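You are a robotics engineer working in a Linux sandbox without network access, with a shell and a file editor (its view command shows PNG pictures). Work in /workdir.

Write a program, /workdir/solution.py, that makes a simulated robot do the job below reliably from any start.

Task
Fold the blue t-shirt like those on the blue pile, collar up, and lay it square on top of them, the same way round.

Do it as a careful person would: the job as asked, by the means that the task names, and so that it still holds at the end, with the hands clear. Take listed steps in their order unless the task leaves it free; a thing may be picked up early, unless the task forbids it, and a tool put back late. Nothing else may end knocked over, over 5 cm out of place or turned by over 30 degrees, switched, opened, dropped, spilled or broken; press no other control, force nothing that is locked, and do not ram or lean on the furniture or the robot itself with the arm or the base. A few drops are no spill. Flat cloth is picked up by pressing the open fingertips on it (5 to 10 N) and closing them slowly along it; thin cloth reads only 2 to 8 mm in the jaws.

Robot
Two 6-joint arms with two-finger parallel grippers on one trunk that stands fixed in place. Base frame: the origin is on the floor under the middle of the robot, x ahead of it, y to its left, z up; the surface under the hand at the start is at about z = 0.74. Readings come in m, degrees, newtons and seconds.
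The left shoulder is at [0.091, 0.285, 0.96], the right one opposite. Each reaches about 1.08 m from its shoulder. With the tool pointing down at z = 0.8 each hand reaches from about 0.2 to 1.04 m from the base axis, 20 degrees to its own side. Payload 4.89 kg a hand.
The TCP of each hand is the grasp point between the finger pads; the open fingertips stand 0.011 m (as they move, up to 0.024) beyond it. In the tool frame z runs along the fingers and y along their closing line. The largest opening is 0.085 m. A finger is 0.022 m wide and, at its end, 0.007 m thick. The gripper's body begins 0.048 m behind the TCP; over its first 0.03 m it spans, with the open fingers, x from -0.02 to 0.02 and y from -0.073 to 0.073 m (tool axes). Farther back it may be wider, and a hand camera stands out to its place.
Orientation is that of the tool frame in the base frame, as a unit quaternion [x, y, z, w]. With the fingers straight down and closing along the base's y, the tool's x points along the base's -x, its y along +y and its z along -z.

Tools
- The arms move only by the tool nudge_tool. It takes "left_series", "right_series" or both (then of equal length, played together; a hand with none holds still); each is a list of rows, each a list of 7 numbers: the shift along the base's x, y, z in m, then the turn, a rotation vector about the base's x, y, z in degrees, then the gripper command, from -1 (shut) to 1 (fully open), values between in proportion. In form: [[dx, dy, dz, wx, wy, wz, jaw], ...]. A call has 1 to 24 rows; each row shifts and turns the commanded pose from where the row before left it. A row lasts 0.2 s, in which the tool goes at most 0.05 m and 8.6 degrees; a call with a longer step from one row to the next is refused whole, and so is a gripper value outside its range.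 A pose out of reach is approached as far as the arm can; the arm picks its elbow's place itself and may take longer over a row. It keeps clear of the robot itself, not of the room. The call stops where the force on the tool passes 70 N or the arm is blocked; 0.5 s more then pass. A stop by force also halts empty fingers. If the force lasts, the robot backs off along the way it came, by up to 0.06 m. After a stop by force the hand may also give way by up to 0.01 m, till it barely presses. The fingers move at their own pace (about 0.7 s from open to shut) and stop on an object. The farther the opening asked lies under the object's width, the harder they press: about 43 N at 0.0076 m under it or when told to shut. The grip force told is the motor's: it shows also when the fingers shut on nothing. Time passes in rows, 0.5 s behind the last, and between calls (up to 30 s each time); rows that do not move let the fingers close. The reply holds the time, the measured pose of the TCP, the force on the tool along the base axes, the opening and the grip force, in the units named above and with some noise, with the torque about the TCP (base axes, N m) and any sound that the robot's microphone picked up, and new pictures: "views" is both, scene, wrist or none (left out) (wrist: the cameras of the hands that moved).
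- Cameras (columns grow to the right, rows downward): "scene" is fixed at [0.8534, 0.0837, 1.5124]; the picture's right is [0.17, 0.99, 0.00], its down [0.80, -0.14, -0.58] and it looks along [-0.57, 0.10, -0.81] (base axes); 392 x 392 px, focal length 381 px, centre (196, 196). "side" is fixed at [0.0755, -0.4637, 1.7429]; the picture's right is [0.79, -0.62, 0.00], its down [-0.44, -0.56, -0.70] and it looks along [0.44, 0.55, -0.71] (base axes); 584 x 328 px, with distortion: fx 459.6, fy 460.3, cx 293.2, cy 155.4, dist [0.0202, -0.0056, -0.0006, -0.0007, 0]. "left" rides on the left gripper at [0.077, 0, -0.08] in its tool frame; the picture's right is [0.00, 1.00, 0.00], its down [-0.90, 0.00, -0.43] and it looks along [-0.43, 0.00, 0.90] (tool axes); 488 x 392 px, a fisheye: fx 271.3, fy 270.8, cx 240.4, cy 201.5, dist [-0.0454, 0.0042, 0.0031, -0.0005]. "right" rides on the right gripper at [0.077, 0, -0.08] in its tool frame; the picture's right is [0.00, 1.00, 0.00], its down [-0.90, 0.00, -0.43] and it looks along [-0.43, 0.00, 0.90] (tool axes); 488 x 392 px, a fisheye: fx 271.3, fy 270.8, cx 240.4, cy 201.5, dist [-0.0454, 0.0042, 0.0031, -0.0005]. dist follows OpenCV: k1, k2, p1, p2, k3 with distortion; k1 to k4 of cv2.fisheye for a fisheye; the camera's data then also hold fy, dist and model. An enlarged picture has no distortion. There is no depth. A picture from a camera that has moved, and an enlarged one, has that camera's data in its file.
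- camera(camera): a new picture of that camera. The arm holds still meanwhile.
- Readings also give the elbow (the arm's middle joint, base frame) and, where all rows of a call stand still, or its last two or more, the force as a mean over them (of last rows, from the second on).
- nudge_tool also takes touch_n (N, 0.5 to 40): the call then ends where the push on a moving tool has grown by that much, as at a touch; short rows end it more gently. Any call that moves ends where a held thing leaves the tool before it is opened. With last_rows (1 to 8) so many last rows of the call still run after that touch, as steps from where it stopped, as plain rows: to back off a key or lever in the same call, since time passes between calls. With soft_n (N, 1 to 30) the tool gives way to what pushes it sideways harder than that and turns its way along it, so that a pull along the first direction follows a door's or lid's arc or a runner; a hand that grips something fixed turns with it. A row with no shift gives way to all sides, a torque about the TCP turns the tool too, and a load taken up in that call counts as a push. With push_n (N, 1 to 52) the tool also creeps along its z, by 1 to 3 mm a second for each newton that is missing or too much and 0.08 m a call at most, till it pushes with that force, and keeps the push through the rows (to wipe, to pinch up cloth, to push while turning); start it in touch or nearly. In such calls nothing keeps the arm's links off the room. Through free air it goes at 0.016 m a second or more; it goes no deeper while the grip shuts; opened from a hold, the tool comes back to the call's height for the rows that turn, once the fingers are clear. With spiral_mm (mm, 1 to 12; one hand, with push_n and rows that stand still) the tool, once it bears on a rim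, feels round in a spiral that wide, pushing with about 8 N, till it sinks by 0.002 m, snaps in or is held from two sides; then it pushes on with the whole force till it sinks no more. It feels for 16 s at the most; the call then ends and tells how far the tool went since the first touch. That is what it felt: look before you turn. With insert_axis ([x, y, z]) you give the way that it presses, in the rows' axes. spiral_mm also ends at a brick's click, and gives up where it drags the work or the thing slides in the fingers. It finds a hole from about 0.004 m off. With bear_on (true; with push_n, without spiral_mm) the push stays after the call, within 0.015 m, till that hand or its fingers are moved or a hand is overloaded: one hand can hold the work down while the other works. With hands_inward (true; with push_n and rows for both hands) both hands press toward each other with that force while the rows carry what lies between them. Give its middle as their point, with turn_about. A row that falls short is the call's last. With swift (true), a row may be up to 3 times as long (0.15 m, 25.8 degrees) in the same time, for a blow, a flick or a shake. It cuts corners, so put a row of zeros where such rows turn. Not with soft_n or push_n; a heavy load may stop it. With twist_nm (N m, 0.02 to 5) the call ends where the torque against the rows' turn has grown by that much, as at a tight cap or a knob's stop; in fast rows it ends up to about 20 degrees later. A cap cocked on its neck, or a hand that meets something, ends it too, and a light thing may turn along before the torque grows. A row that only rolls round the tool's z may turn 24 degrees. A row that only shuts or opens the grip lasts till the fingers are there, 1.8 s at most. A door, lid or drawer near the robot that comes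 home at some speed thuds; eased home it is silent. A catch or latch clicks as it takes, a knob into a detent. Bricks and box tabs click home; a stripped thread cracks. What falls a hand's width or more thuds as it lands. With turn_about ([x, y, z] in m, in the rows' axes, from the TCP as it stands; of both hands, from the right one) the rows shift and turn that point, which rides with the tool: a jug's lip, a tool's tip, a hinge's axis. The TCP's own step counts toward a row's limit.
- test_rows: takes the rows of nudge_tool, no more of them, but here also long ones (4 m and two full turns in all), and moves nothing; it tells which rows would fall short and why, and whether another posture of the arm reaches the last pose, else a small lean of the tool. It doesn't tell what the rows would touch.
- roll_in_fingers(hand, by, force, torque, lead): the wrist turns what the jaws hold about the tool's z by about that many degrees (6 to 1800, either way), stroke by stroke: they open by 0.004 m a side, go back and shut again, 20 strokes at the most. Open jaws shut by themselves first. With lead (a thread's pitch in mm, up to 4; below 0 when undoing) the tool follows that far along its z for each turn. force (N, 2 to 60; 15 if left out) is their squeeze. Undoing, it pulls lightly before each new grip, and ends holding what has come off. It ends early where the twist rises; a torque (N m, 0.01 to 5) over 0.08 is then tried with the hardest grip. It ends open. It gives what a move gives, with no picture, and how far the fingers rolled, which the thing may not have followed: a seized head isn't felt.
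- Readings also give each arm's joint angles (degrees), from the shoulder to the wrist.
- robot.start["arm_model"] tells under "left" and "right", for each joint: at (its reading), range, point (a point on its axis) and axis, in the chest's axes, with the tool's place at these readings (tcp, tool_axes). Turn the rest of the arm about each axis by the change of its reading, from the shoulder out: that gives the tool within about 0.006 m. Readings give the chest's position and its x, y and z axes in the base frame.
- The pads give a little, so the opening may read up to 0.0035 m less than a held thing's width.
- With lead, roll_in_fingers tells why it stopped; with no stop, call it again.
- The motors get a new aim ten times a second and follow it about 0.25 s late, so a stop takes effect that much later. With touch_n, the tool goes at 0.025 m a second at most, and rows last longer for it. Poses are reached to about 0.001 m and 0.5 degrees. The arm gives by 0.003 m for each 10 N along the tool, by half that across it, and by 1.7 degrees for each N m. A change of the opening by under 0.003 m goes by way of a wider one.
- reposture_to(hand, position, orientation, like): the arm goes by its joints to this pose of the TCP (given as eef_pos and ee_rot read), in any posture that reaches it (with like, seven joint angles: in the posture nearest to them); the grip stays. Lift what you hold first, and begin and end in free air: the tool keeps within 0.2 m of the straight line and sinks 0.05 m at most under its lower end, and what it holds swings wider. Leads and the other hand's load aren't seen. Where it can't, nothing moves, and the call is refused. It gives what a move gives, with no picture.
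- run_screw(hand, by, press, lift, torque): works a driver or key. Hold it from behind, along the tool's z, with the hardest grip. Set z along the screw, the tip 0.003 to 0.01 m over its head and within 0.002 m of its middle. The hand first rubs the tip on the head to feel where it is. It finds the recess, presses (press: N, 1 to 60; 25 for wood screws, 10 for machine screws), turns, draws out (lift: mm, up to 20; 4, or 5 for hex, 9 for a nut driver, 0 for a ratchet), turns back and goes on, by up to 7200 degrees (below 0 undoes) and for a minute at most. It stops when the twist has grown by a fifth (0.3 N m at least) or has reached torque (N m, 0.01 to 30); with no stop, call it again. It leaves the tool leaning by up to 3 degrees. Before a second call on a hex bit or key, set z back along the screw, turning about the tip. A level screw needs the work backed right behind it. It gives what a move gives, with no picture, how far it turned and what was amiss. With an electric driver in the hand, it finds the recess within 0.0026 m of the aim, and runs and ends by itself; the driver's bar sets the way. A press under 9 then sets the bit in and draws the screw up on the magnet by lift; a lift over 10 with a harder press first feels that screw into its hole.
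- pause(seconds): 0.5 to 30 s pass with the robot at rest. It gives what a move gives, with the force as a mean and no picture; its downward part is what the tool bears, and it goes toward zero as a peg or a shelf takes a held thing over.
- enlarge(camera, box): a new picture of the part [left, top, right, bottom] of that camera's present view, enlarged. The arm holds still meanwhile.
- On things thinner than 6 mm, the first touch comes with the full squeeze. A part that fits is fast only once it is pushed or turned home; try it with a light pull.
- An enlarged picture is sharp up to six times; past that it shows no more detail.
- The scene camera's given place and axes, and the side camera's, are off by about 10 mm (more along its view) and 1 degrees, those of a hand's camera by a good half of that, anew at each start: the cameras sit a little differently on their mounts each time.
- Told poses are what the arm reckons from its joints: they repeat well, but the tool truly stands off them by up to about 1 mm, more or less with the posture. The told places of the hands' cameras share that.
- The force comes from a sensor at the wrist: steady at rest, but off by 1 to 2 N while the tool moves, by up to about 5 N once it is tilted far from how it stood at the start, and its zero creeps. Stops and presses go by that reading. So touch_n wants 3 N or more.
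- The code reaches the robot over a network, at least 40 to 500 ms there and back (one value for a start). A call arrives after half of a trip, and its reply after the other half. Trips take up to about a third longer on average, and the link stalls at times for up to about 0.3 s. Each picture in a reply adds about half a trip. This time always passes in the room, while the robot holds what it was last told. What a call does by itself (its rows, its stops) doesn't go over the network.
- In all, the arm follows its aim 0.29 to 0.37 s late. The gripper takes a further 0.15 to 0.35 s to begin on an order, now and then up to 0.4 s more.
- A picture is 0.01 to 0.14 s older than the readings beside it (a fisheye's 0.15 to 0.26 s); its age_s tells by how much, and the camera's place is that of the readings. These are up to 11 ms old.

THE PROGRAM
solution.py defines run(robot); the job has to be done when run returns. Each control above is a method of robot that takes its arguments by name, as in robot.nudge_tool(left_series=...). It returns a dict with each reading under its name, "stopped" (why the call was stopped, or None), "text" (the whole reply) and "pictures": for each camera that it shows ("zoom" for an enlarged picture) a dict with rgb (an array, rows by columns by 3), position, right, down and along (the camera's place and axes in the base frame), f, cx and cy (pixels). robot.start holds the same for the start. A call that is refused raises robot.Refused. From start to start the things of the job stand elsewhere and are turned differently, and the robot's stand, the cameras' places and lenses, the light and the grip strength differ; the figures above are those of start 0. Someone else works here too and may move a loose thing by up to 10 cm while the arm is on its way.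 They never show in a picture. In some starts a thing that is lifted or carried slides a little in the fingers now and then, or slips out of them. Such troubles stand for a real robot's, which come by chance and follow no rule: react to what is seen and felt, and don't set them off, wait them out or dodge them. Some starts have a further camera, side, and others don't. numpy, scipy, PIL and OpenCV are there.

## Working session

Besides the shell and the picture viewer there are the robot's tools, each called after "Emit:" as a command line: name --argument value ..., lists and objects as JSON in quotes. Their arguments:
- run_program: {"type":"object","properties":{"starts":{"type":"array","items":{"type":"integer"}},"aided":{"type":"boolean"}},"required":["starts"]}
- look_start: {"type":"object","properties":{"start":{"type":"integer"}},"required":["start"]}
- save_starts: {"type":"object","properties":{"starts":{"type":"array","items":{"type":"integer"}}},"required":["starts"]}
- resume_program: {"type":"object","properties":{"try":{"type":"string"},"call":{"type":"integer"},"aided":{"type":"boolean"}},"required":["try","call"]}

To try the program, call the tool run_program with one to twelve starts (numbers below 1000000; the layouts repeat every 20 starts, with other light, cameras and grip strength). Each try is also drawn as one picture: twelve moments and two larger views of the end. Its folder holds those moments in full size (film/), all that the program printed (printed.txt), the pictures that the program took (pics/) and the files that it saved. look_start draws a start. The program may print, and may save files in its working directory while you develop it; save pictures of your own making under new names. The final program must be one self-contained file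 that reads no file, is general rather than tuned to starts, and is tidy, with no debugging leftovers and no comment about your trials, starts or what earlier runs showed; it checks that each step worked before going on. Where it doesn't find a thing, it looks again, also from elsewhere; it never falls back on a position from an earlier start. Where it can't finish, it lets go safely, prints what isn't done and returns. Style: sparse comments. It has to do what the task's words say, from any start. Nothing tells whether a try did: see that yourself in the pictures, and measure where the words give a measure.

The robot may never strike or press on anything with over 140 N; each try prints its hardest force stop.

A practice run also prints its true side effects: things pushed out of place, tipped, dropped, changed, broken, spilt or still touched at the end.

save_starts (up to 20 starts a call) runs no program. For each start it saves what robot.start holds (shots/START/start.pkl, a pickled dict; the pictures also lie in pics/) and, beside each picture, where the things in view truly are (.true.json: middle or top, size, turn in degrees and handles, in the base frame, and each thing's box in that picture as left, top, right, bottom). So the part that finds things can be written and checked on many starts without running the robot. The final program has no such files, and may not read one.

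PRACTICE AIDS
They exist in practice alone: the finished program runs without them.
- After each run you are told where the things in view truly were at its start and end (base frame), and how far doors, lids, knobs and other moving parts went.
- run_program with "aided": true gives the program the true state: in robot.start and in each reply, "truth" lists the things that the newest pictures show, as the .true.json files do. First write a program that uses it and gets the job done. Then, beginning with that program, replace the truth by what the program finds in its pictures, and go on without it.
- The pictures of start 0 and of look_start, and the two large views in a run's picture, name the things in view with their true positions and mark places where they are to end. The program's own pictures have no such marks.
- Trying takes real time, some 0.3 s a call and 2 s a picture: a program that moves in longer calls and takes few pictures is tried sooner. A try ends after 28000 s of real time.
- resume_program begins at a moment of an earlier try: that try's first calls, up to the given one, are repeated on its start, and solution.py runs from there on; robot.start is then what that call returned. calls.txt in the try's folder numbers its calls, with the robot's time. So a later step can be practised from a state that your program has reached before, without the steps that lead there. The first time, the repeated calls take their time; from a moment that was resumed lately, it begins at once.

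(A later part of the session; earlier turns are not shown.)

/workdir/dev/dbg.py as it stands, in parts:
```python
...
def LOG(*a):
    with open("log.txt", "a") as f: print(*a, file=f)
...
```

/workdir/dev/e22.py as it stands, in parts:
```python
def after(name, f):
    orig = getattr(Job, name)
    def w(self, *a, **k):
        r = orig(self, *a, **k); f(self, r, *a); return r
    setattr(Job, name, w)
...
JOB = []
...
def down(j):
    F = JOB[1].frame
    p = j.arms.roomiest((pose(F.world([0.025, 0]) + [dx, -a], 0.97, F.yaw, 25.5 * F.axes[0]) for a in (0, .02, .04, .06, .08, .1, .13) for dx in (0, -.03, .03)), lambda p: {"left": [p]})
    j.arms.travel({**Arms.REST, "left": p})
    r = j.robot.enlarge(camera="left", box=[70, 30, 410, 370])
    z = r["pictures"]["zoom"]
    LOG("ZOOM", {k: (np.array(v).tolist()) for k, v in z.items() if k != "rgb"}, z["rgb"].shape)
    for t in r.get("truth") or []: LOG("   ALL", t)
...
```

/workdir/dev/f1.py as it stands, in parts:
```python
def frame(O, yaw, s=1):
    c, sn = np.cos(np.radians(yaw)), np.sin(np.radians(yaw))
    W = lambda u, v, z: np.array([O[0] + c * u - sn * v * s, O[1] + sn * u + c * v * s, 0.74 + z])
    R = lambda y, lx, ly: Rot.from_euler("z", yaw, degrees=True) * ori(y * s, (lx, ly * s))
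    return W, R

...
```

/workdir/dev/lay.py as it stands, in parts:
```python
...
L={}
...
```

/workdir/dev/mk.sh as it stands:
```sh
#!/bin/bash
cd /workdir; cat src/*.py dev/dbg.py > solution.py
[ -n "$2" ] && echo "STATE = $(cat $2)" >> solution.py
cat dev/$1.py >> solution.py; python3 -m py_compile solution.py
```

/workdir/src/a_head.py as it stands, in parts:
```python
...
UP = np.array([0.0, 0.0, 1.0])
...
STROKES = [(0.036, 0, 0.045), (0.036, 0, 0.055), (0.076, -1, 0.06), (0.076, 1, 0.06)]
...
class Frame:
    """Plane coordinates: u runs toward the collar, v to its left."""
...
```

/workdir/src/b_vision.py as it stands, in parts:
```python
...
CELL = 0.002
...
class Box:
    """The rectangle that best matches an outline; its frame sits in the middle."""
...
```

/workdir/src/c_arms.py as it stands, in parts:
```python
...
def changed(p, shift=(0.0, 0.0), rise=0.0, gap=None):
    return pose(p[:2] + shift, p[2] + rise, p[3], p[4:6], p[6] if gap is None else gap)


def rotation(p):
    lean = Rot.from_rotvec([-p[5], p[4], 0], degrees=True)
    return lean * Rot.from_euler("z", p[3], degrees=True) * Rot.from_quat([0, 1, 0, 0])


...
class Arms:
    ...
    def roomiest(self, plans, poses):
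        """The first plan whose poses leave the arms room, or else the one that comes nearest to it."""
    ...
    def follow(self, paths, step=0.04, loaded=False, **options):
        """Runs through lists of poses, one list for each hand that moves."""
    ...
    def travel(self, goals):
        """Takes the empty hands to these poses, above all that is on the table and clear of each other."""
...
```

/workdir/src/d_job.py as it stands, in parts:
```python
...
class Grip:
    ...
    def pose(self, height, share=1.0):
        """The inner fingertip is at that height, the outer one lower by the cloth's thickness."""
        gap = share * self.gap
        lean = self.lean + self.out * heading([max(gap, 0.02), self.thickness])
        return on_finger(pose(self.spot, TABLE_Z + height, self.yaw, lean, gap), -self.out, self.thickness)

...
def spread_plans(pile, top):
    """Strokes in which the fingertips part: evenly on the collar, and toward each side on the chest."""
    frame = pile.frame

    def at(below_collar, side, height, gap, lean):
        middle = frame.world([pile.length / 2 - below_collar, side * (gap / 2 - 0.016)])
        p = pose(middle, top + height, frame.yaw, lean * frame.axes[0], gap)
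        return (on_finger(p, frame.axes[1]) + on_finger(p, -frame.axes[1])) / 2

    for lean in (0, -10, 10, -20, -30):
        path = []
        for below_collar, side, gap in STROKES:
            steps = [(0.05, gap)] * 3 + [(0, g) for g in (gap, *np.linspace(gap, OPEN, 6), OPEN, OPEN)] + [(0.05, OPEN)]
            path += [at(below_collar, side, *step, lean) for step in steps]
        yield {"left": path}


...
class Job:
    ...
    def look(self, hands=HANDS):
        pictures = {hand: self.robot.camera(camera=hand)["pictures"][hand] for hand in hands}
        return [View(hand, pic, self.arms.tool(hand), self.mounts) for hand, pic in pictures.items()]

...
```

```bash
cd /workdir; python3 - <<'E'
p='src/d_job.py'; s=open(p).read()
s=s.replace('''    for lean in (0, -10, 10, -20, -30):
        path = []
        for below_collar, side, gap in STROKES:''','''    for strokes, lean in product((STROKES, STROKES[:-1]), (0, -10, 10, -20, -30)):
        path = []
        for below_collar, side, gap in strokes:''')
open(p,'w').write(s)
s=open('dev/e22.py').read()
s=s.replace('box=[70, 30, 410, 370]','box=[125, 75, 375, 325]')
import sys; sys.path.insert(0,'dev')
from lay import L
s+='''
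PILES = %r
def smooth(j):
    path = j.arms.roomiest(spread_plans(j.pile, j.pile_top), lambda plan: plan)["left"]
    for part in (path[:26], path[26:]):
        down(j)
        j.arms.travel({**Arms.REST, "left": part[0]}); j.arms.follow({"left": part}, 0.02)
Job.smooth = smooth
''' % [l['pile'].tolist() for l in L.values()]
open('dev/e23.py','w').write(s)
s+='''
FAULTS = {0: ("miss", 1, "left"), 1: ("slip", 1, "lift", "left", 5), 3: ("slip", 2, "lay", "right", 3), 4: ("slip", 3, "lift", "right", 5),
          5: ("slip", 3, "lay", "left", 3), 6: ("slip", 4, "lift", "left", 3), 8: ("slip", 4, "lift", "right", 12), 9: ("move", 1), 11: ("move", 3), 14: ("move", 4), 18: ("pile",), 19: ("miss", 4, "right")}
F = {}; N = [0]
def shifted(mask, d): return np.roll(mask, np.rint(np.array(d) / CELL).astype(int), (0, 1))
def pick(j, r):
    F["f"] = FAULTS.get(int(np.linalg.norm(np.array(PILES) - j.pile.frame.origin, axis=1).argmin()), ("none",)); LOG("FAULT", F)
after("survey", pick)
def fire(*key):
    if F["f"][:len(key)] == key:
        f = F["f"]; F["f"] = ("done",); LOG("FIRE", f); return f
def before(name, f):
    orig = getattr(Job, name)
    def w(self, *a, **k):
        f(self, *a); return orig(self, *a, **k)
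    setattr(Job, name, w)
def mislead(j, d):
    j.shirt.mask = shifted(j.shirt.mask, d); j.shirt.frame = Frame(j.shirt.frame.origin + d, j.shirt.frame.yaw)
def at_side(j, side):
    N[0] = 1 if side < 0 else 2
    if fire("move", N[0]): mislead(j, [0.04, 0.06])
def at_hem(j):
    N[0] = 3
    if fire("move", 3): mislead(j, [0.06, 0.0])
def at_stack(j):
    N[0] = 4
    if fire("move", 4): j.packet = Box(shifted(j.packet.mask, [-0.04, -0.07]), j.packet.frame.yaw)
before("fold_side", at_side); before("fold_hem", at_hem); before("stack", at_stack)
def moved_pile(j, r):
    if N[0] == 4:
        if fire("pile"): j.pile = Box(shifted(j.pile.mask, [0.05, -0.03]), j.pile.frame.yaw)
after("find_pile", moved_pile)
_pinch = Job.pinch; PHASE = [""]
def pinch(j, grips):
    f = fire("miss", N[0]); PHASE[0] = "lift"
    if f:
        g = grips[f[2]]; spot = g.spot; g.spot = spot + (g.gap + 0.01) * g.out
        j.arms.follow({h: [x.pose(0.07)] for h, x in grips.items()})
    r = _pinch(j, grips)
    if f: g.spot = spot
    return r
Job.pinch = pinch
_carry2 = Arms.carry
def carry2(self, paths):
    f = fire("slip", N[0], PHASE[0]); PHASE[0] = {"lift": "lay"}.get(PHASE[0], "")
    if not f: return _carry2(self, paths)
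    h, k = f[3:]
    _carry2(self, {x: p[:k] for x, p in paths.items()})
    p = self.pose(h); q = changed(p, gap=0.04); q2 = q.copy(); q2[:3] -= 0.025 * rotation(p).apply(UP)
    self.follow({h: [q, q, q, q2, q2, changed(q2, gap=0), changed(q2, gap=0), changed(q2, gap=0)]})
    JOB[0].look()
    return False
Arms.carry = carry2
'''
open('dev/e24.py','w').write(s)
E
bash dev/mk.sh e24
```

```text
(no output)
```

Emit:
run_program --starts '[0,1,3,4,5,6,8,9,11,14,18,19]' --aided true

```text
start 0: the program ran to its end; ended at 116 s after 60 calls; force stops 0; side effects: order tray was pushed out of place; picture: runs/029_start0/film.png
truly, at the start (base frame, m): blue t-shirt middle [0.548, 0.139, 0.742], its own corners (two of the hem, then the upper outer ends) [[0.314, -0.024, 0.742], [0.319, 0.309, 0.742], [0.666, 0.39, 0.743], [0.659, -0.115, 0.743]], the middle of its top edge [0.751, 0.136, 0.742], 100% lying open; folded blue t-shirt middle [0.497, 0.495, 0.771], turned -88.0 degrees; folded blue t-shirt middle [0.507, 0.5, 0.75], turned -91.0 degrees; white order tray middle [0.5, -0.285, 0.76], turned -90.0 degrees
truly, at the end (base frame, m): blue t-shirt middle [0.546, 0.108, 0.743], its own corners (two of the hem, then the upper outer ends) [[0.304, -0.001, 0.751], [0.338, 0.302, 0.742], [0.693, 0.341, 0.742], [0.61, -0.099, 0.774]], the middle of its top edge [0.744, 0.079, 0.742], 100% lying open; white order tray middle [0.51, -0.218, 0.76], turned -91.0 degrees; folded blue t-shirt middle [0.497, 0.495, 0.771], turned -88.0 degrees; folded blue t-shirt middle [0.507, 0.5, 0.75], turned -91.0 degrees
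Stopped: a side does not stay folded in. Not done: fold in the first side, fold in the second side, fold the hem up, lay the shirt on the pile, smooth it, see it lie square.

start 1: the program ran to its end; ended at 165 s after 94 calls; force stops 0; side effects: none; picture: runs/029_start1/film.png
truly, at the start (base frame, m): blue t-shirt middle [0.607, 0.122, 0.742], its own corners (two of the hem, then the upper outer ends) [[0.376, -0.046, 0.742], [0.375, 0.287, 0.742], [0.721, 0.375, 0.743], [0.723, -0.13, 0.743]], the middle of its top edge [0.81, 0.123, 0.742], 100% lying open; folded blue t-shirt middle [0.454, 0.545, 0.771], turned -88.0 degrees; white order tray middle [0.5, -0.285, 0.76], turned -90.0 degrees; folded blue t-shirt middle [0.464, 0.55, 0.75], turned -91.0 degrees
truly, at the end (base frame, m): blue t-shirt middle [0.433, 0.544, 0.796], its own corners (two of the hem, then the upper outer ends) [[0.513, 0.606, 0.786], [0.535, 0.506, 0.791], [0.446, 0.573, 0.786], [0.465, 0.561, 0.791]], the middle of its top edge [0.543, 0.547, 0.785], 28% lying open; folded blue t-shirt middle [0.454, 0.545, 0.771], turned -88.0 degrees; folded blue t-shirt middle [0.464, 0.55, 0.75], turned -91.0 degrees
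Stopped: an arm was blocked. Not done: lay the shirt on the pile, smooth it, see it lie square.

start 3: the program ran to its end; ended at 199 s after 98 calls; force stops 0; side effects: none; picture: runs/029_start3/film.png
truly, at the start (base frame, m): blue t-shirt middle [0.592, 0.057, 0.742], its own corners (two of the hem, then the upper outer ends) [[0.368, -0.119, 0.742], [0.354, 0.213, 0.742], [0.696, 0.314, 0.743], [0.718, -0.19, 0.743]], the middle of its top edge [0.795, 0.066, 0.742], 100% lying open; folded blue t-shirt middle [0.571, 0.452, 0.771], turned -82.0 degrees; folded blue t-shirt middle [0.582, 0.463, 0.75], turned -84.0 degrees; white order tray middle [0.5, -0.335, 0.76], turned -90.0 degrees
truly, at the end (base frame, m): blue t-shirt middle [0.567, 0.447, 0.793], its own corners (two of the hem, then the upper outer ends) [[0.642, 0.5, 0.791], [0.679, 0.387, 0.791], [0.592, 0.487, 0.787], [0.565, 0.418, 0.791]], the middle of its top edge [0.674, 0.472, 0.783], 29% lying open; folded blue t-shirt middle [0.572, 0.45, 0.771], turned -82.0 degrees; white order tray middle [0.5, -0.335, 0.76], turned -90.0 degrees; folded blue t-shirt middle [0.583, 0.461, 0.75], turned -84.0 degrees
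INSPECT the shirt stands 0.033 m over the pile's edge
The shirt lies folded on the pile.

start 4: the program ran to its end; ended at 210 s after 111 calls; force stops 0; side effects: none; picture: runs/029_start4/film.png
truly, at the start (base frame, m): blue t-shirt middle [0.501, 0.02, 0.742], its own corners (two of the hem, then the upper outer ends) [[0.289, -0.171, 0.742], [0.253, 0.16, 0.742], [0.588, 0.283, 0.743], [0.643, -0.219, 0.743]], the middle of its top edge [0.703, 0.042, 0.742], 100% lying open; folded blue t-shirt middle [0.484, 0.4, 0.771], turned -79.0 degrees; folded blue t-shirt middle [0.494, 0.412, 0.75], turned -81.0 degrees; white order tray middle [0.4, -0.385, 0.76], turned -90.0 degrees
truly, at the end (base frame, m): blue t-shirt middle [0.476, 0.4, 0.795], its own corners (two of the hem, then the upper outer ends) [[0.515, 0.435, 0.795], [0.583, 0.387, 0.795], [0.483, 0.433, 0.787], [0.481, 0.353, 0.8]], the middle of its top edge [0.575, 0.426, 0.787], 26% lying open; folded blue t-shirt middle [0.484, 0.4, 0.771], turned -79.0 degrees; folded blue t-shirt middle [0.494, 0.412, 0.75], turned -81.0 degrees; white order tray middle [0.4, -0.385, 0.76], turned -90.0 degrees
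The shirt lies folded on the pile.

start 5: the program ran to its end; ended at 174 s after 97 calls; force stops 0; side effects: none; picture: runs/029_start5/film.png
truly, at the start (base frame, m): blue t-shirt middle [0.501, 0.064, 0.742], its own corners (two of the hem, then the upper outer ends) [[0.287, -0.124, 0.742], [0.255, 0.207, 0.742], [0.591, 0.326, 0.743], [0.64, -0.177, 0.743]], the middle of its top edge [0.703, 0.083, 0.742], 100% lying open; folded blue t-shirt middle [0.442, 0.458, 0.771], turned -75.0 degrees; folded blue t-shirt middle [0.452, 0.47, 0.75], turned -78.0 degrees; white order tray middle [0.4, -0.335, 0.76], turned -90.0 degrees
truly, at the end (base frame, m): blue t-shirt middle [0.416, 0.462, 0.794], its own corners (two of the hem, then the upper outer ends) [[0.483, 0.56, 0.784], [0.325, 0.524, 0.765], [0.448, 0.39, 0.783], [0.417, 0.453, 0.791]], the middle of its top edge [0.551, 0.478, 0.783], 34% lying open; folded blue t-shirt middle [0.442, 0.458, 0.771], turned -75.0 degrees; white order tray middle [0.4, -0.335, 0.76], turned -90.0 degrees; folded blue t-shirt middle [0.452, 0.47, 0.75], turned -78.0 degrees
The shirt lies folded on the pile.

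start 6: the program ran to its end; ended at 224 s after 114 calls; force stops 0; side effects: none; picture: runs/029_start6/film.png
truly, at the start (base frame, m): blue t-shirt middle [0.527, 0.03, 0.742], its own corners (two of the hem, then the upper outer ends) [[0.305, -0.148, 0.742], [0.287, 0.184, 0.742], [0.628, 0.289, 0.743], [0.654, -0.215, 0.742]], the middle of its top edge [0.73, 0.041, 0.742], 100% lying open; folded blue t-shirt middle [0.398, 0.418, 0.771], turned -98.0 degrees; folded blue t-shirt middle [0.408, 0.415, 0.75], turned -100.0 degrees; white order tray middle [0.45, -0.385, 0.76], turned -90.0 degrees
truly, at the end (base frame, m): blue t-shirt middle [0.391, 0.411, 0.795], its own corners (two of the hem, then the upper outer ends) [[0.484, 0.436, 0.792], [0.472, 0.361, 0.795], [0.413, 0.446, 0.789], [0.4, 0.36, 0.8]], the middle of its top edge [0.495, 0.377, 0.783], 27% lying open; folded blue t-shirt middle [0.398, 0.418, 0.771], turned -98.0 degrees; folded blue t-shirt middle [0.408, 0.415, 0.75], turned -100.0 degrees; white order tray middle [0.45, -0.385, 0.76], turned -90.0 degrees
The shirt lies folded on the pile.

start 8: the program ran to its end; ended at 168 s after 87 calls; force stops 0; side effects: none; picture: runs/029_start8/film.png
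truly, at the start (base frame, m): blue t-shirt middle [0.499, 0.003, 0.742], its own corners (two of the hem, then the upper outer ends) [[0.267, -0.163, 0.742], [0.268, 0.17, 0.742], [0.614, 0.255, 0.743], [0.614, -0.25, 0.743]], the middle of its top edge [0.702, 0.003, 0.742], 100% lying open; folded blue t-shirt middle [0.455, 0.395, 0.771], turned -96.0 degrees; white order tray middle [0.45, -0.385, 0.76], turned -90.0 degrees; folded blue t-shirt middle [0.465, 0.392, 0.75], turned -98.0 degrees
truly, at the end (base frame, m): blue t-shirt middle [0.621, 0.049, 0.765], its own corners (two of the hem, then the upper outer ends) [[0.494, 0.046, 0.767], [0.696, 0.08, 0.794], [0.774, 0.07, 0.757], [0.603, 0.031, 0.795]], the middle of its top edge [0.53, 0.06, 0.777], 19% lying open; folded blue t-shirt middle [0.455, 0.395, 0.771], turned -96.0 degrees; folded blue t-shirt middle [0.465, 0.392, 0.75], turned -98.0 degrees; white order tray middle [0.45, -0.385, 0.76], turned -90.0 degrees
Stopped: the packet has come undone. Not done: lay the shirt on the pile, smooth it, see it lie square.

start 9: the program ran to its end; ended at 221 s after 101 calls; force stops 0; side effects: none; picture: runs/029_start9/film.png
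truly, at the start (base frame, m): blue t-shirt middle [0.562, 0.011, 0.742], its own corners (two of the hem, then the upper outer ends) [[0.341, -0.169, 0.742], [0.321, 0.163, 0.742], [0.661, 0.27, 0.743], [0.693, -0.233, 0.743]], the middle of its top edge [0.764, 0.024, 0.742], 100% lying open; folded blue t-shirt middle [0.471, 0.42, 0.771], turned -86.0 degrees; folded blue t-shirt middle [0.483, 0.426, 0.75], turned -88.0 degrees; white order tray middle [0.45, -0.385, 0.76], turned -90.0 degrees
truly, at the end (base frame, m): blue t-shirt middle [0.47, 0.417, 0.793], its own corners (two of the hem, then the upper outer ends) [[0.555, 0.444, 0.791], [0.562, 0.376, 0.79], [0.501, 0.464, 0.791], [0.477, 0.383, 0.794]], the middle of its top edge [0.569, 0.418, 0.783], 27% lying open; folded blue t-shirt middle [0.471, 0.42, 0.771], turned -86.0 degrees; folded blue t-shirt middle [0.483, 0.426, 0.75], turned -88.0 degrees; white order tray middle [0.45, -0.385, 0.76], turned -90.0 degrees
The shirt lies folded on the pile.

start 11: the program did not end by itself; ended at 164 s after 84 calls; force stops 0; side effects: the physics blew up; rack shelf3 is still touched; parcel is still touched; parcel is still touched; kid tee is still touched; pressed on bulk parcel with the arm or base; picture: runs/029_start11/film.png
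truly, at the start (base frame, m): blue t-shirt middle [0.521, 0.037, 0.742], its own corners (two of the hem, then the upper outer ends) [[0.285, -0.124, 0.742], [0.294, 0.209, 0.742], [0.642, 0.286, 0.743], [0.629, -0.218, 0.743]], the middle of its top edge [0.724, 0.032, 0.742], 100% lying open; folded blue t-shirt middle [0.401, 0.429, 0.771], turned -79.0 degrees; white order tray middle [0.45, -0.385, 0.76], turned -90.0 degrees; folded blue t-shirt middle [0.411, 0.441, 0.75], turned -81.0 degrees
Stopped: stopped in row 1: the simulation cannot go on; the commanded pose is now the measured one. Not done: lay the shirt on the pile, smooth it, see it lie square.

start 14: the program ran to its end; ended at 215 s after 96 calls; force stops 0; side effects: none; picture: runs/029_start14/film.png
truly, at the start (base frame, m): blue t-shirt middle [0.543, 0.017, 0.742], its own corners (two of the hem, then the upper outer ends) [[0.32, -0.16, 0.742], [0.304, 0.173, 0.742], [0.646, 0.275, 0.743], [0.67, -0.229, 0.743]], the middle of its top edge [0.746, 0.027, 0.742], 100% lying open; folded blue t-shirt middle [0.382, 0.373, 0.771], turned -82.0 degrees; folded blue t-shirt middle [0.393, 0.383, 0.75], turned -85.0 degrees; white order tray middle [0.45, -0.385, 0.76], turned -90.0 degrees
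truly, at the end (base frame, m): blue t-shirt middle [0.366, 0.368, 0.794], its own corners (two of the hem, then the upper outer ends) [[0.443, 0.418, 0.791], [0.462, 0.334, 0.793], [0.389, 0.41, 0.794], [0.393, 0.329, 0.802]], the middle of its top edge [0.475, 0.391, 0.783], 28% lying open; folded blue t-shirt middle [0.382, 0.373, 0.771], turned -82.0 degrees; folded blue t-shirt middle [0.393, 0.383, 0.75], turned -85.0 degrees; white order tray middle [0.45, -0.385, 0.76], turned -90.0 degrees
The shirt lies folded on the pile.

start 18: the program ran to its end; ended at 276 s after 115 calls; force stops 0; side effects: none; picture: runs/029_start18/film.png
truly, at the start (base frame, m): blue t-shirt middle [0.562, 0.029, 0.742], its own corners (two of the hem, then the upper outer ends) [[0.333, -0.141, 0.742], [0.328, 0.192, 0.742], [0.673, 0.283, 0.743], [0.681, -0.221, 0.743]], the middle of its top edge [0.765, 0.033, 0.742], 100% lying open; white order tray middle [0.45, -0.385, 0.76], turned -90.0 degrees; folded blue t-shirt middle [0.432, 0.392, 0.771], turned -107.0 degrees; folded blue t-shirt middle [0.441, 0.393, 0.75], turned -109.0 degrees
truly, at the end (base frame, m): blue t-shirt middle [0.416, 0.379, 0.793], its own corners (two of the hem, then the upper outer ends) [[0.503, 0.378, 0.791], [0.491, 0.322, 0.79], [0.449, 0.417, 0.792], [0.417, 0.346, 0.793]], the middle of its top edge [0.529, 0.362, 0.785], 28% lying open; folded blue t-shirt middle [0.432, 0.392, 0.771], turned -107.0 degrees; folded blue t-shirt middle [0.441, 0.393, 0.75], turned -109.0 degrees; white order tray middle [0.45, -0.385, 0.76], turned -90.0 degrees
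The shirt lies folded on the pile.

start 19: the program ran to its end; ended at 226 s after 112 calls; force stops 0; side effects: none; picture: runs/029_start19/film.png
truly, at the start (base frame, m): blue t-shirt middle [0.576, 0.128, 0.742], its own corners (two of the hem, then the upper outer ends) [[0.351, -0.047, 0.742], [0.338, 0.286, 0.742], [0.681, 0.385, 0.743], [0.701, -0.12, 0.743]], the middle of its top edge [0.779, 0.136, 0.742], 100% lying open; folded blue t-shirt middle [0.508, 0.496, 0.771], turned -95.0 degrees; white order tray middle [0.5, -0.285, 0.76], turned -90.0 degrees; folded blue t-shirt middle [0.518, 0.495, 0.75], turned -97.0 degrees
truly, at the end (base frame, m): blue t-shirt middle [0.496, 0.493, 0.793], its own corners (two of the hem, then the upper outer ends) [[0.583, 0.507, 0.791], [0.584, 0.441, 0.787], [0.534, 0.54, 0.791], [0.516, 0.441, 0.795]], the middle of its top edge [0.611, 0.481, 0.783], 28% lying open; white order tray middle [0.5, -0.285, 0.76], turned -90.0 degrees; folded blue t-shirt middle [0.508, 0.496, 0.771], turned -95.0 degrees; folded blue t-shirt middle [0.518, 0.495, 0.75], turned -97.0 degrees
The shirt lies folded on the pile.
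```

```bash
cd /workdir; for n in 11 1; do echo == $n; grep -n "FIRE\|MOVED" runs/029_start$n/log.txt; tail -22 runs/029_start$n/log.txt | cut -c1-420; done
```

```text
== 11
39:FIRE ('move', 3)
42:MOVED
43:MOVED/FAILED lay_over
[123.5|874] n17 l:[0.605, 0.153, 0.98][0, 8, 0] F[0.6, 0.5] g85.3/0 r:[0.607, -0.076, 0.981][0, 8, 0] F[0.3, 0.1] g85.3/0 
   TRUTH {'corners': [[0.482, 0.13, 0.746], [0.478, -0.052, 0.749], [0.69, -0.052, 0.749], [0.691, 0.132, 0.762]], 'top_z': 0.775, 'own_corners': [[0.509, 0.079, 0.749], [0.512, 0.009, 0.749], [0.559, 0.088, 0.755], [0.564, -0.013, 0.748]], 'lies_open': 0.29, 'neck': [0.472, 0.039, 0.742]}
packet True c[0.585, 0.038] yaw180.8 L0.231 W0.182 taper0.002 fill1.00 over0.008
DUMP s4 123.5
[127.2|880] n11 l:[0.416, 0.419, 0.984][0, 18, -5] F[0.3, 0.1] g85.3/0 r:[0.449, -0.181, 1.019][0, 0, 0] F[0.2, -0.4] g85.3/0 
   TRUTH {'corners': [[0.482, 0.13, 0.746], [0.478, -0.052, 0.749], [0.69, -0.052, 0.749], [0.691, 0.132, 0.762]], 'top_z': 0.775, 'own_corners': [[0.509, 0.079, 0.749], [0.512, 0.009, 0.749], [0.559, 0.088, 0.755], [0.564, -0.013, 0.748]], 'lies_open': 0.29, 'neck': [0.472, 0.039, 0.742]}
pile c[0.395, 0.428] yaw12.5 L0.213 W0.178 taper0.012 fill0.99 over0.006
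[134.5|891] n24 l:[0.513, 0.117, 0.831][-151, -4, 6] F[-0.1, 0.7] g57.3/0 r:[0.515, -0.043, 0.832][153, -3, -7] F[-0.9, -0.2] g56.8/0 
[135.6|892] n1 l:[0.513, 0.117, 0.802][-151, -4, 6] F[-0.2, 0.6] g57.3/0 r:[0.515, -0.043, 0.803][153, -3, -7] F[-0.9, -0.3] g56.8/0 
   TRUTH {'corners': [[0.482, 0.13, 0.746], [0.478, -0.052, 0.749], [0.69, -0.052, 0.749], [0.691, 0.132, 0.762]], 'top_z': 0.775, 'own_corners': [[0.509, 0.079, 0.749], [0.512, 0.009, 0.749], [0.559, 0.088, 0.755], [0.564, -0.013, 0.748]], 'lies_open': 0.29, 'neck': [0.472, 0.039, 0.742]}
[137.5|902] n2 l:[0.513, 0.118, 0.748][-151, -4, 7] F[-0.1, 0.1] g57.3/0 r:[0.515, -0.043, 0.749][153, -3, -7] F[-0.9, 0.3] g56.8/0 
[139.4|932] n5P l:[0.514, 0.117, 0.74][-151, -4, 7] F[0.6, 3.7] g57.3/1 r:[0.516, -0.041, 0.74][153, -3, -7] F[-1.1, 3.2] g56.8/0 
[141.3|958] n5P l:[0.514, 0.116, 0.74][-151, -4, 7] F[0.7, 5.3] g57.5/1 r:[0.516, -0.041, 0.74][153, -4, -7] F[-2.0, 5.4] g57.3/1 
[144.6|1015] n7P l:[0.525, 0.096, 0.746][-151, -10, 18] F[0.5, 6.2] g7.1/21 r:[0.526, -0.021, 0.746][153, -10, -18] F[-2.9, 5.2] g6.9/21 
[150.2|1103] n24 l:[0.685, 0.116, 0.995][-81, 1, 54] F[-3.1, 1.1] g6.9/20 r:[0.689, -0.015, 0.994][87, 3, -60] F[-1.6, 2.1] g6.4/19 
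[155.9|1207] n24 l:[0.417, 0.328, 0.995][-10, 10, -23] F[-5.7, -0.1] g6.9/21 r:[0.446, 0.197, 0.994][46, 20, -44] F[5.4, 0.3] g6.4/20 
[158.0|1245] n6 l:[0.265, 0.45, 0.995][-10, 10, -23] F[-8.3, 0.1] g6.9/21 r:[0.309, 0.316, 0.995][46, 20, -44] F[7.6, 0.4] g6.4/20 
   TRUTH {'corners': [[0.211, 0.474, 0.892], [0.276, 0.295, 0.957], [0.347, 0.368, 1.01], [0.239, 0.488, 0.874]], 'top_z': 1.02, 'own_corners': [[0.286, 0.431, 0.985], [0.314, 0.359, 0.996], [0.262, 0.429, 0.96], [0.268, 0.353, 0.927]], 'lies_open': 0.11, 'neck': [0.301, 0.376, 0.989]}
[161.6|1320] n12 l:[0.427, 0.51, 0.808][-10, 10, -24] F[-9.6, 0.5] g7.1/21 r:[0.471, 0.374, 0.808][46, 20, -43] F[8.6, 0.1] g6.9/20 
   TRUTH {'corners': [[0.272, 0.504, 0.799], [0.324, 0.324, 0.791], [0.48, 0.361, 0.822], [0.444, 0.514, 0.799]], 'top_z': 0.832, 'own_corners': [[0.448, 0.492, 0.797], [0.477, 0.416, 0.808], [0.399, 0.478, 0.787], [0.382, 0.397, 0.794]], 'lies_open': 0.24, 'neck': [0.463, 0.435, 0.803]}
DUMP s5 161.6
[163.6|1407] n19 l:[0.437, 0.657, 1.053][3, 8, -59] F[-100496.2, 38927.2] g0.0/0 r:[0.474, 0.369, 0.808][46, 20, -43] F[-148.9, -38.6] g0.0/19 stopped in row 1: the simulation cannot go on; the commanded pose is now the measured one the left upper arm leant on something, up to 1080 N stopped in row 1: the simulation cannot go on; the commanded pose is now the measured one
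== 1
20:FIRE ('slip', 1, 'lift', 'left', 5)
26:MOVED/FAILED lay_over
   TRUTH {'corners': [[0.471, 0.025, 0.751], [0.677, 0.019, 0.751], [0.687, 0.207, 0.759], [0.475, 0.205, 0.742]], 'top_z': 0.779, 'own_corners': [[0.502, 0.176, 0.757], [0.494, 0.073, 0.749], [0.557, 0.151, 0.767], [0.551, 0.129, 0.753]], 'lies_open': 0.3, 'neck': [0.466, 0.114, 0.742]}
packet True c[0.579, 0.118] yaw179.5 L0.230 W0.188 taper0.006 fill0.99 over0.007
DUMP s4 126.3
[129.6|977] n11 l:[0.468, 0.537, 0.982][0, 18, -5] F[-0.4, -0.6] g85.2/0 r:[0.45, -0.18, 1.019][0, 0, 0] F[0.5, -0.9] g85.2/0 
   TRUTH {'corners': [[0.471, 0.025, 0.751], [0.677, 0.019, 0.751], [0.687, 0.207, 0.759], [0.475, 0.205, 0.742]], 'top_z': 0.779, 'own_corners': [[0.502, 0.176, 0.757], [0.494, 0.073, 0.749], [0.557, 0.151, 0.767], [0.551, 0.129, 0.753]], 'lies_open': 0.3, 'neck': [0.466, 0.114, 0.742]}
pile c[0.449, 0.547] yaw2.7 L0.215 W0.179 taper0.011 fill0.99 over0.006
[137.2|985] n24 l:[0.512, 0.203, 0.86][-153, -4, 7] F[-1.1, -0.4] g54.0/0 r:[0.509, 0.035, 0.86][151, -3, -6] F[-0.3, 0.3] g56.8/0 
[138.3|986] n2 l:[0.513, 0.203, 0.803][-153, -4, 7] F[-0.2, 0.1] g54.0/0 r:[0.509, 0.035, 0.802][151, -3, -6] F[-1.0, 0.6] g56.8/0 
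   TRUTH {'corners': [[0.471, 0.025, 0.751], [0.677, 0.019, 0.751], [0.687, 0.207, 0.759], [0.475, 0.205, 0.742]], 'top_z': 0.779, 'own_corners': [[0.502, 0.176, 0.757], [0.494, 0.073, 0.749], [0.557, 0.151, 0.767], [0.551, 0.129, 0.753]], 'lies_open': 0.3, 'neck': [0.466, 0.114, 0.742]}
[139.8|994] n2 l:[0.51, 0.202, 0.749][-152, -4, 7] F[-0.3, -1.0] g54.0/0 r:[0.509, 0.035, 0.749][151, -4, -7] F[0.1, 0.8] g56.8/0 
[141.5|1015] n5P l:[0.511, 0.201, 0.741][-152, -4, 7] F[0.7, 3.7] g54.4/1 r:[0.509, 0.036, 0.741][151, -4, -7] F[-0.8, 3.1] g57.2/0 
[143.2|1040] n5P l:[0.512, 0.201, 0.74][-152, -4, 7] F[0.1, 7.5] g54.4/1 r:[0.51, 0.036, 0.74][151, -4, -7] F[-0.8, 5.2] g57.2/0 
[146.7|1101] n7P l:[0.521, 0.182, 0.746][-153, -9, 19] F[1.2, 5.7] g7.6/20 r:[0.521, 0.057, 0.746][151, -10, -18] F[-0.1, 6.9] g5.2/35 
[152.5|1213] n24 l:[0.68, 0.203, 0.992][-82, 4, 53] F[-3.2, 2.1] g6.8/19 r:[0.679, 0.062, 0.991][83, 2, -60] F[-0.5, 2.6] g4.8/35 
[158.0|1310] n24 l:[0.367, 0.549, 0.992][-20, 25, -7] F[-5.2, -1.4] g6.8/19 r:[0.384, 0.4, 0.991][36, 20, -43] F[5.0, 1.4] g4.8/35 
[159.1|1330] n2 l:[0.323, 0.596, 0.991][-19, 25, -7] F[-5.6, -1.0] g7.2/20 r:[0.344, 0.447, 0.991][36, 20, -43] F[4.4, 1.8] g4.8/35 
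   TRUTH {'corners': [[0.27, 0.617, 0.892], [0.311, 0.426, 0.95], [0.362, 0.433, 1.013], [0.296, 0.627, 0.874]], 'top_z': 1.017, 'own_corners': [[0.343, 0.588, 0.978], [0.366, 0.481, 0.997], [0.313, 0.553, 0.947], [0.307, 0.535, 0.97]], 'lies_open': 0.13, 'neck': [0.373, 0.514, 0.978]}
[162.6|1395] n12 l:[0.484, 0.625, 0.815][-20, 25, -8] F[-4.7, -1.1] g7.2/20 r:[0.504, 0.475, 0.814][37, 20, -43] F[3.5, 1.6] g4.8/35 stopped in row 12 (left hand): the arm was blocked; the commanded pose is now the measured one the left forearm leant on something, up to 20 N stops so far: 1 stopped in row 12 (left hand): the arm was blocked; the commanded pose is now the measured one
   TRUTH {'corners': [[0.327, 0.626, 0.794], [0.359, 0.435, 0.788], [0.522, 0.462, 0.836], [0.512, 0.618, 0.814]], 'top_z': 0.84, 'own_corners': [[0.504, 0.617, 0.801], [0.528, 0.508, 0.818], [0.446, 0.576, 0.787], [0.465, 0.565, 0.796]], 'lies_open': 0.26, 'neck': [0.532, 0.541, 0.801]}
DUMP s5 162.6
[164.2|1424] n4 l:[0.484, 0.625, 0.824][-20, 26, -8] F[-0.9, -1.1] g30.0/0 r:[0.505, 0.473, 0.824][37, 20, -43] F[-0.6, 2.1] g30.0/0  the left forearm leant on something, up to 22 N stops so far: 1
[165.2|1437] n19 l:[0.483, 0.625, 0.833][-20, 26, -8] F[-0.3, -0.7] g33.2/0 r:[0.506, 0.474, 0.835][37, 20, -43] F[-1.8, 3.1] g32.8/0 stopped in row 2 (left hand): the arm was blocked; the commanded pose is now the measured one the left forearm leant on something, up to 39 N hardest press of base, trunk or arm so far: 33 N stops so far: 2 stopped in row 2 (left hand): the arm was blocked; the commanded pose is now th
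```

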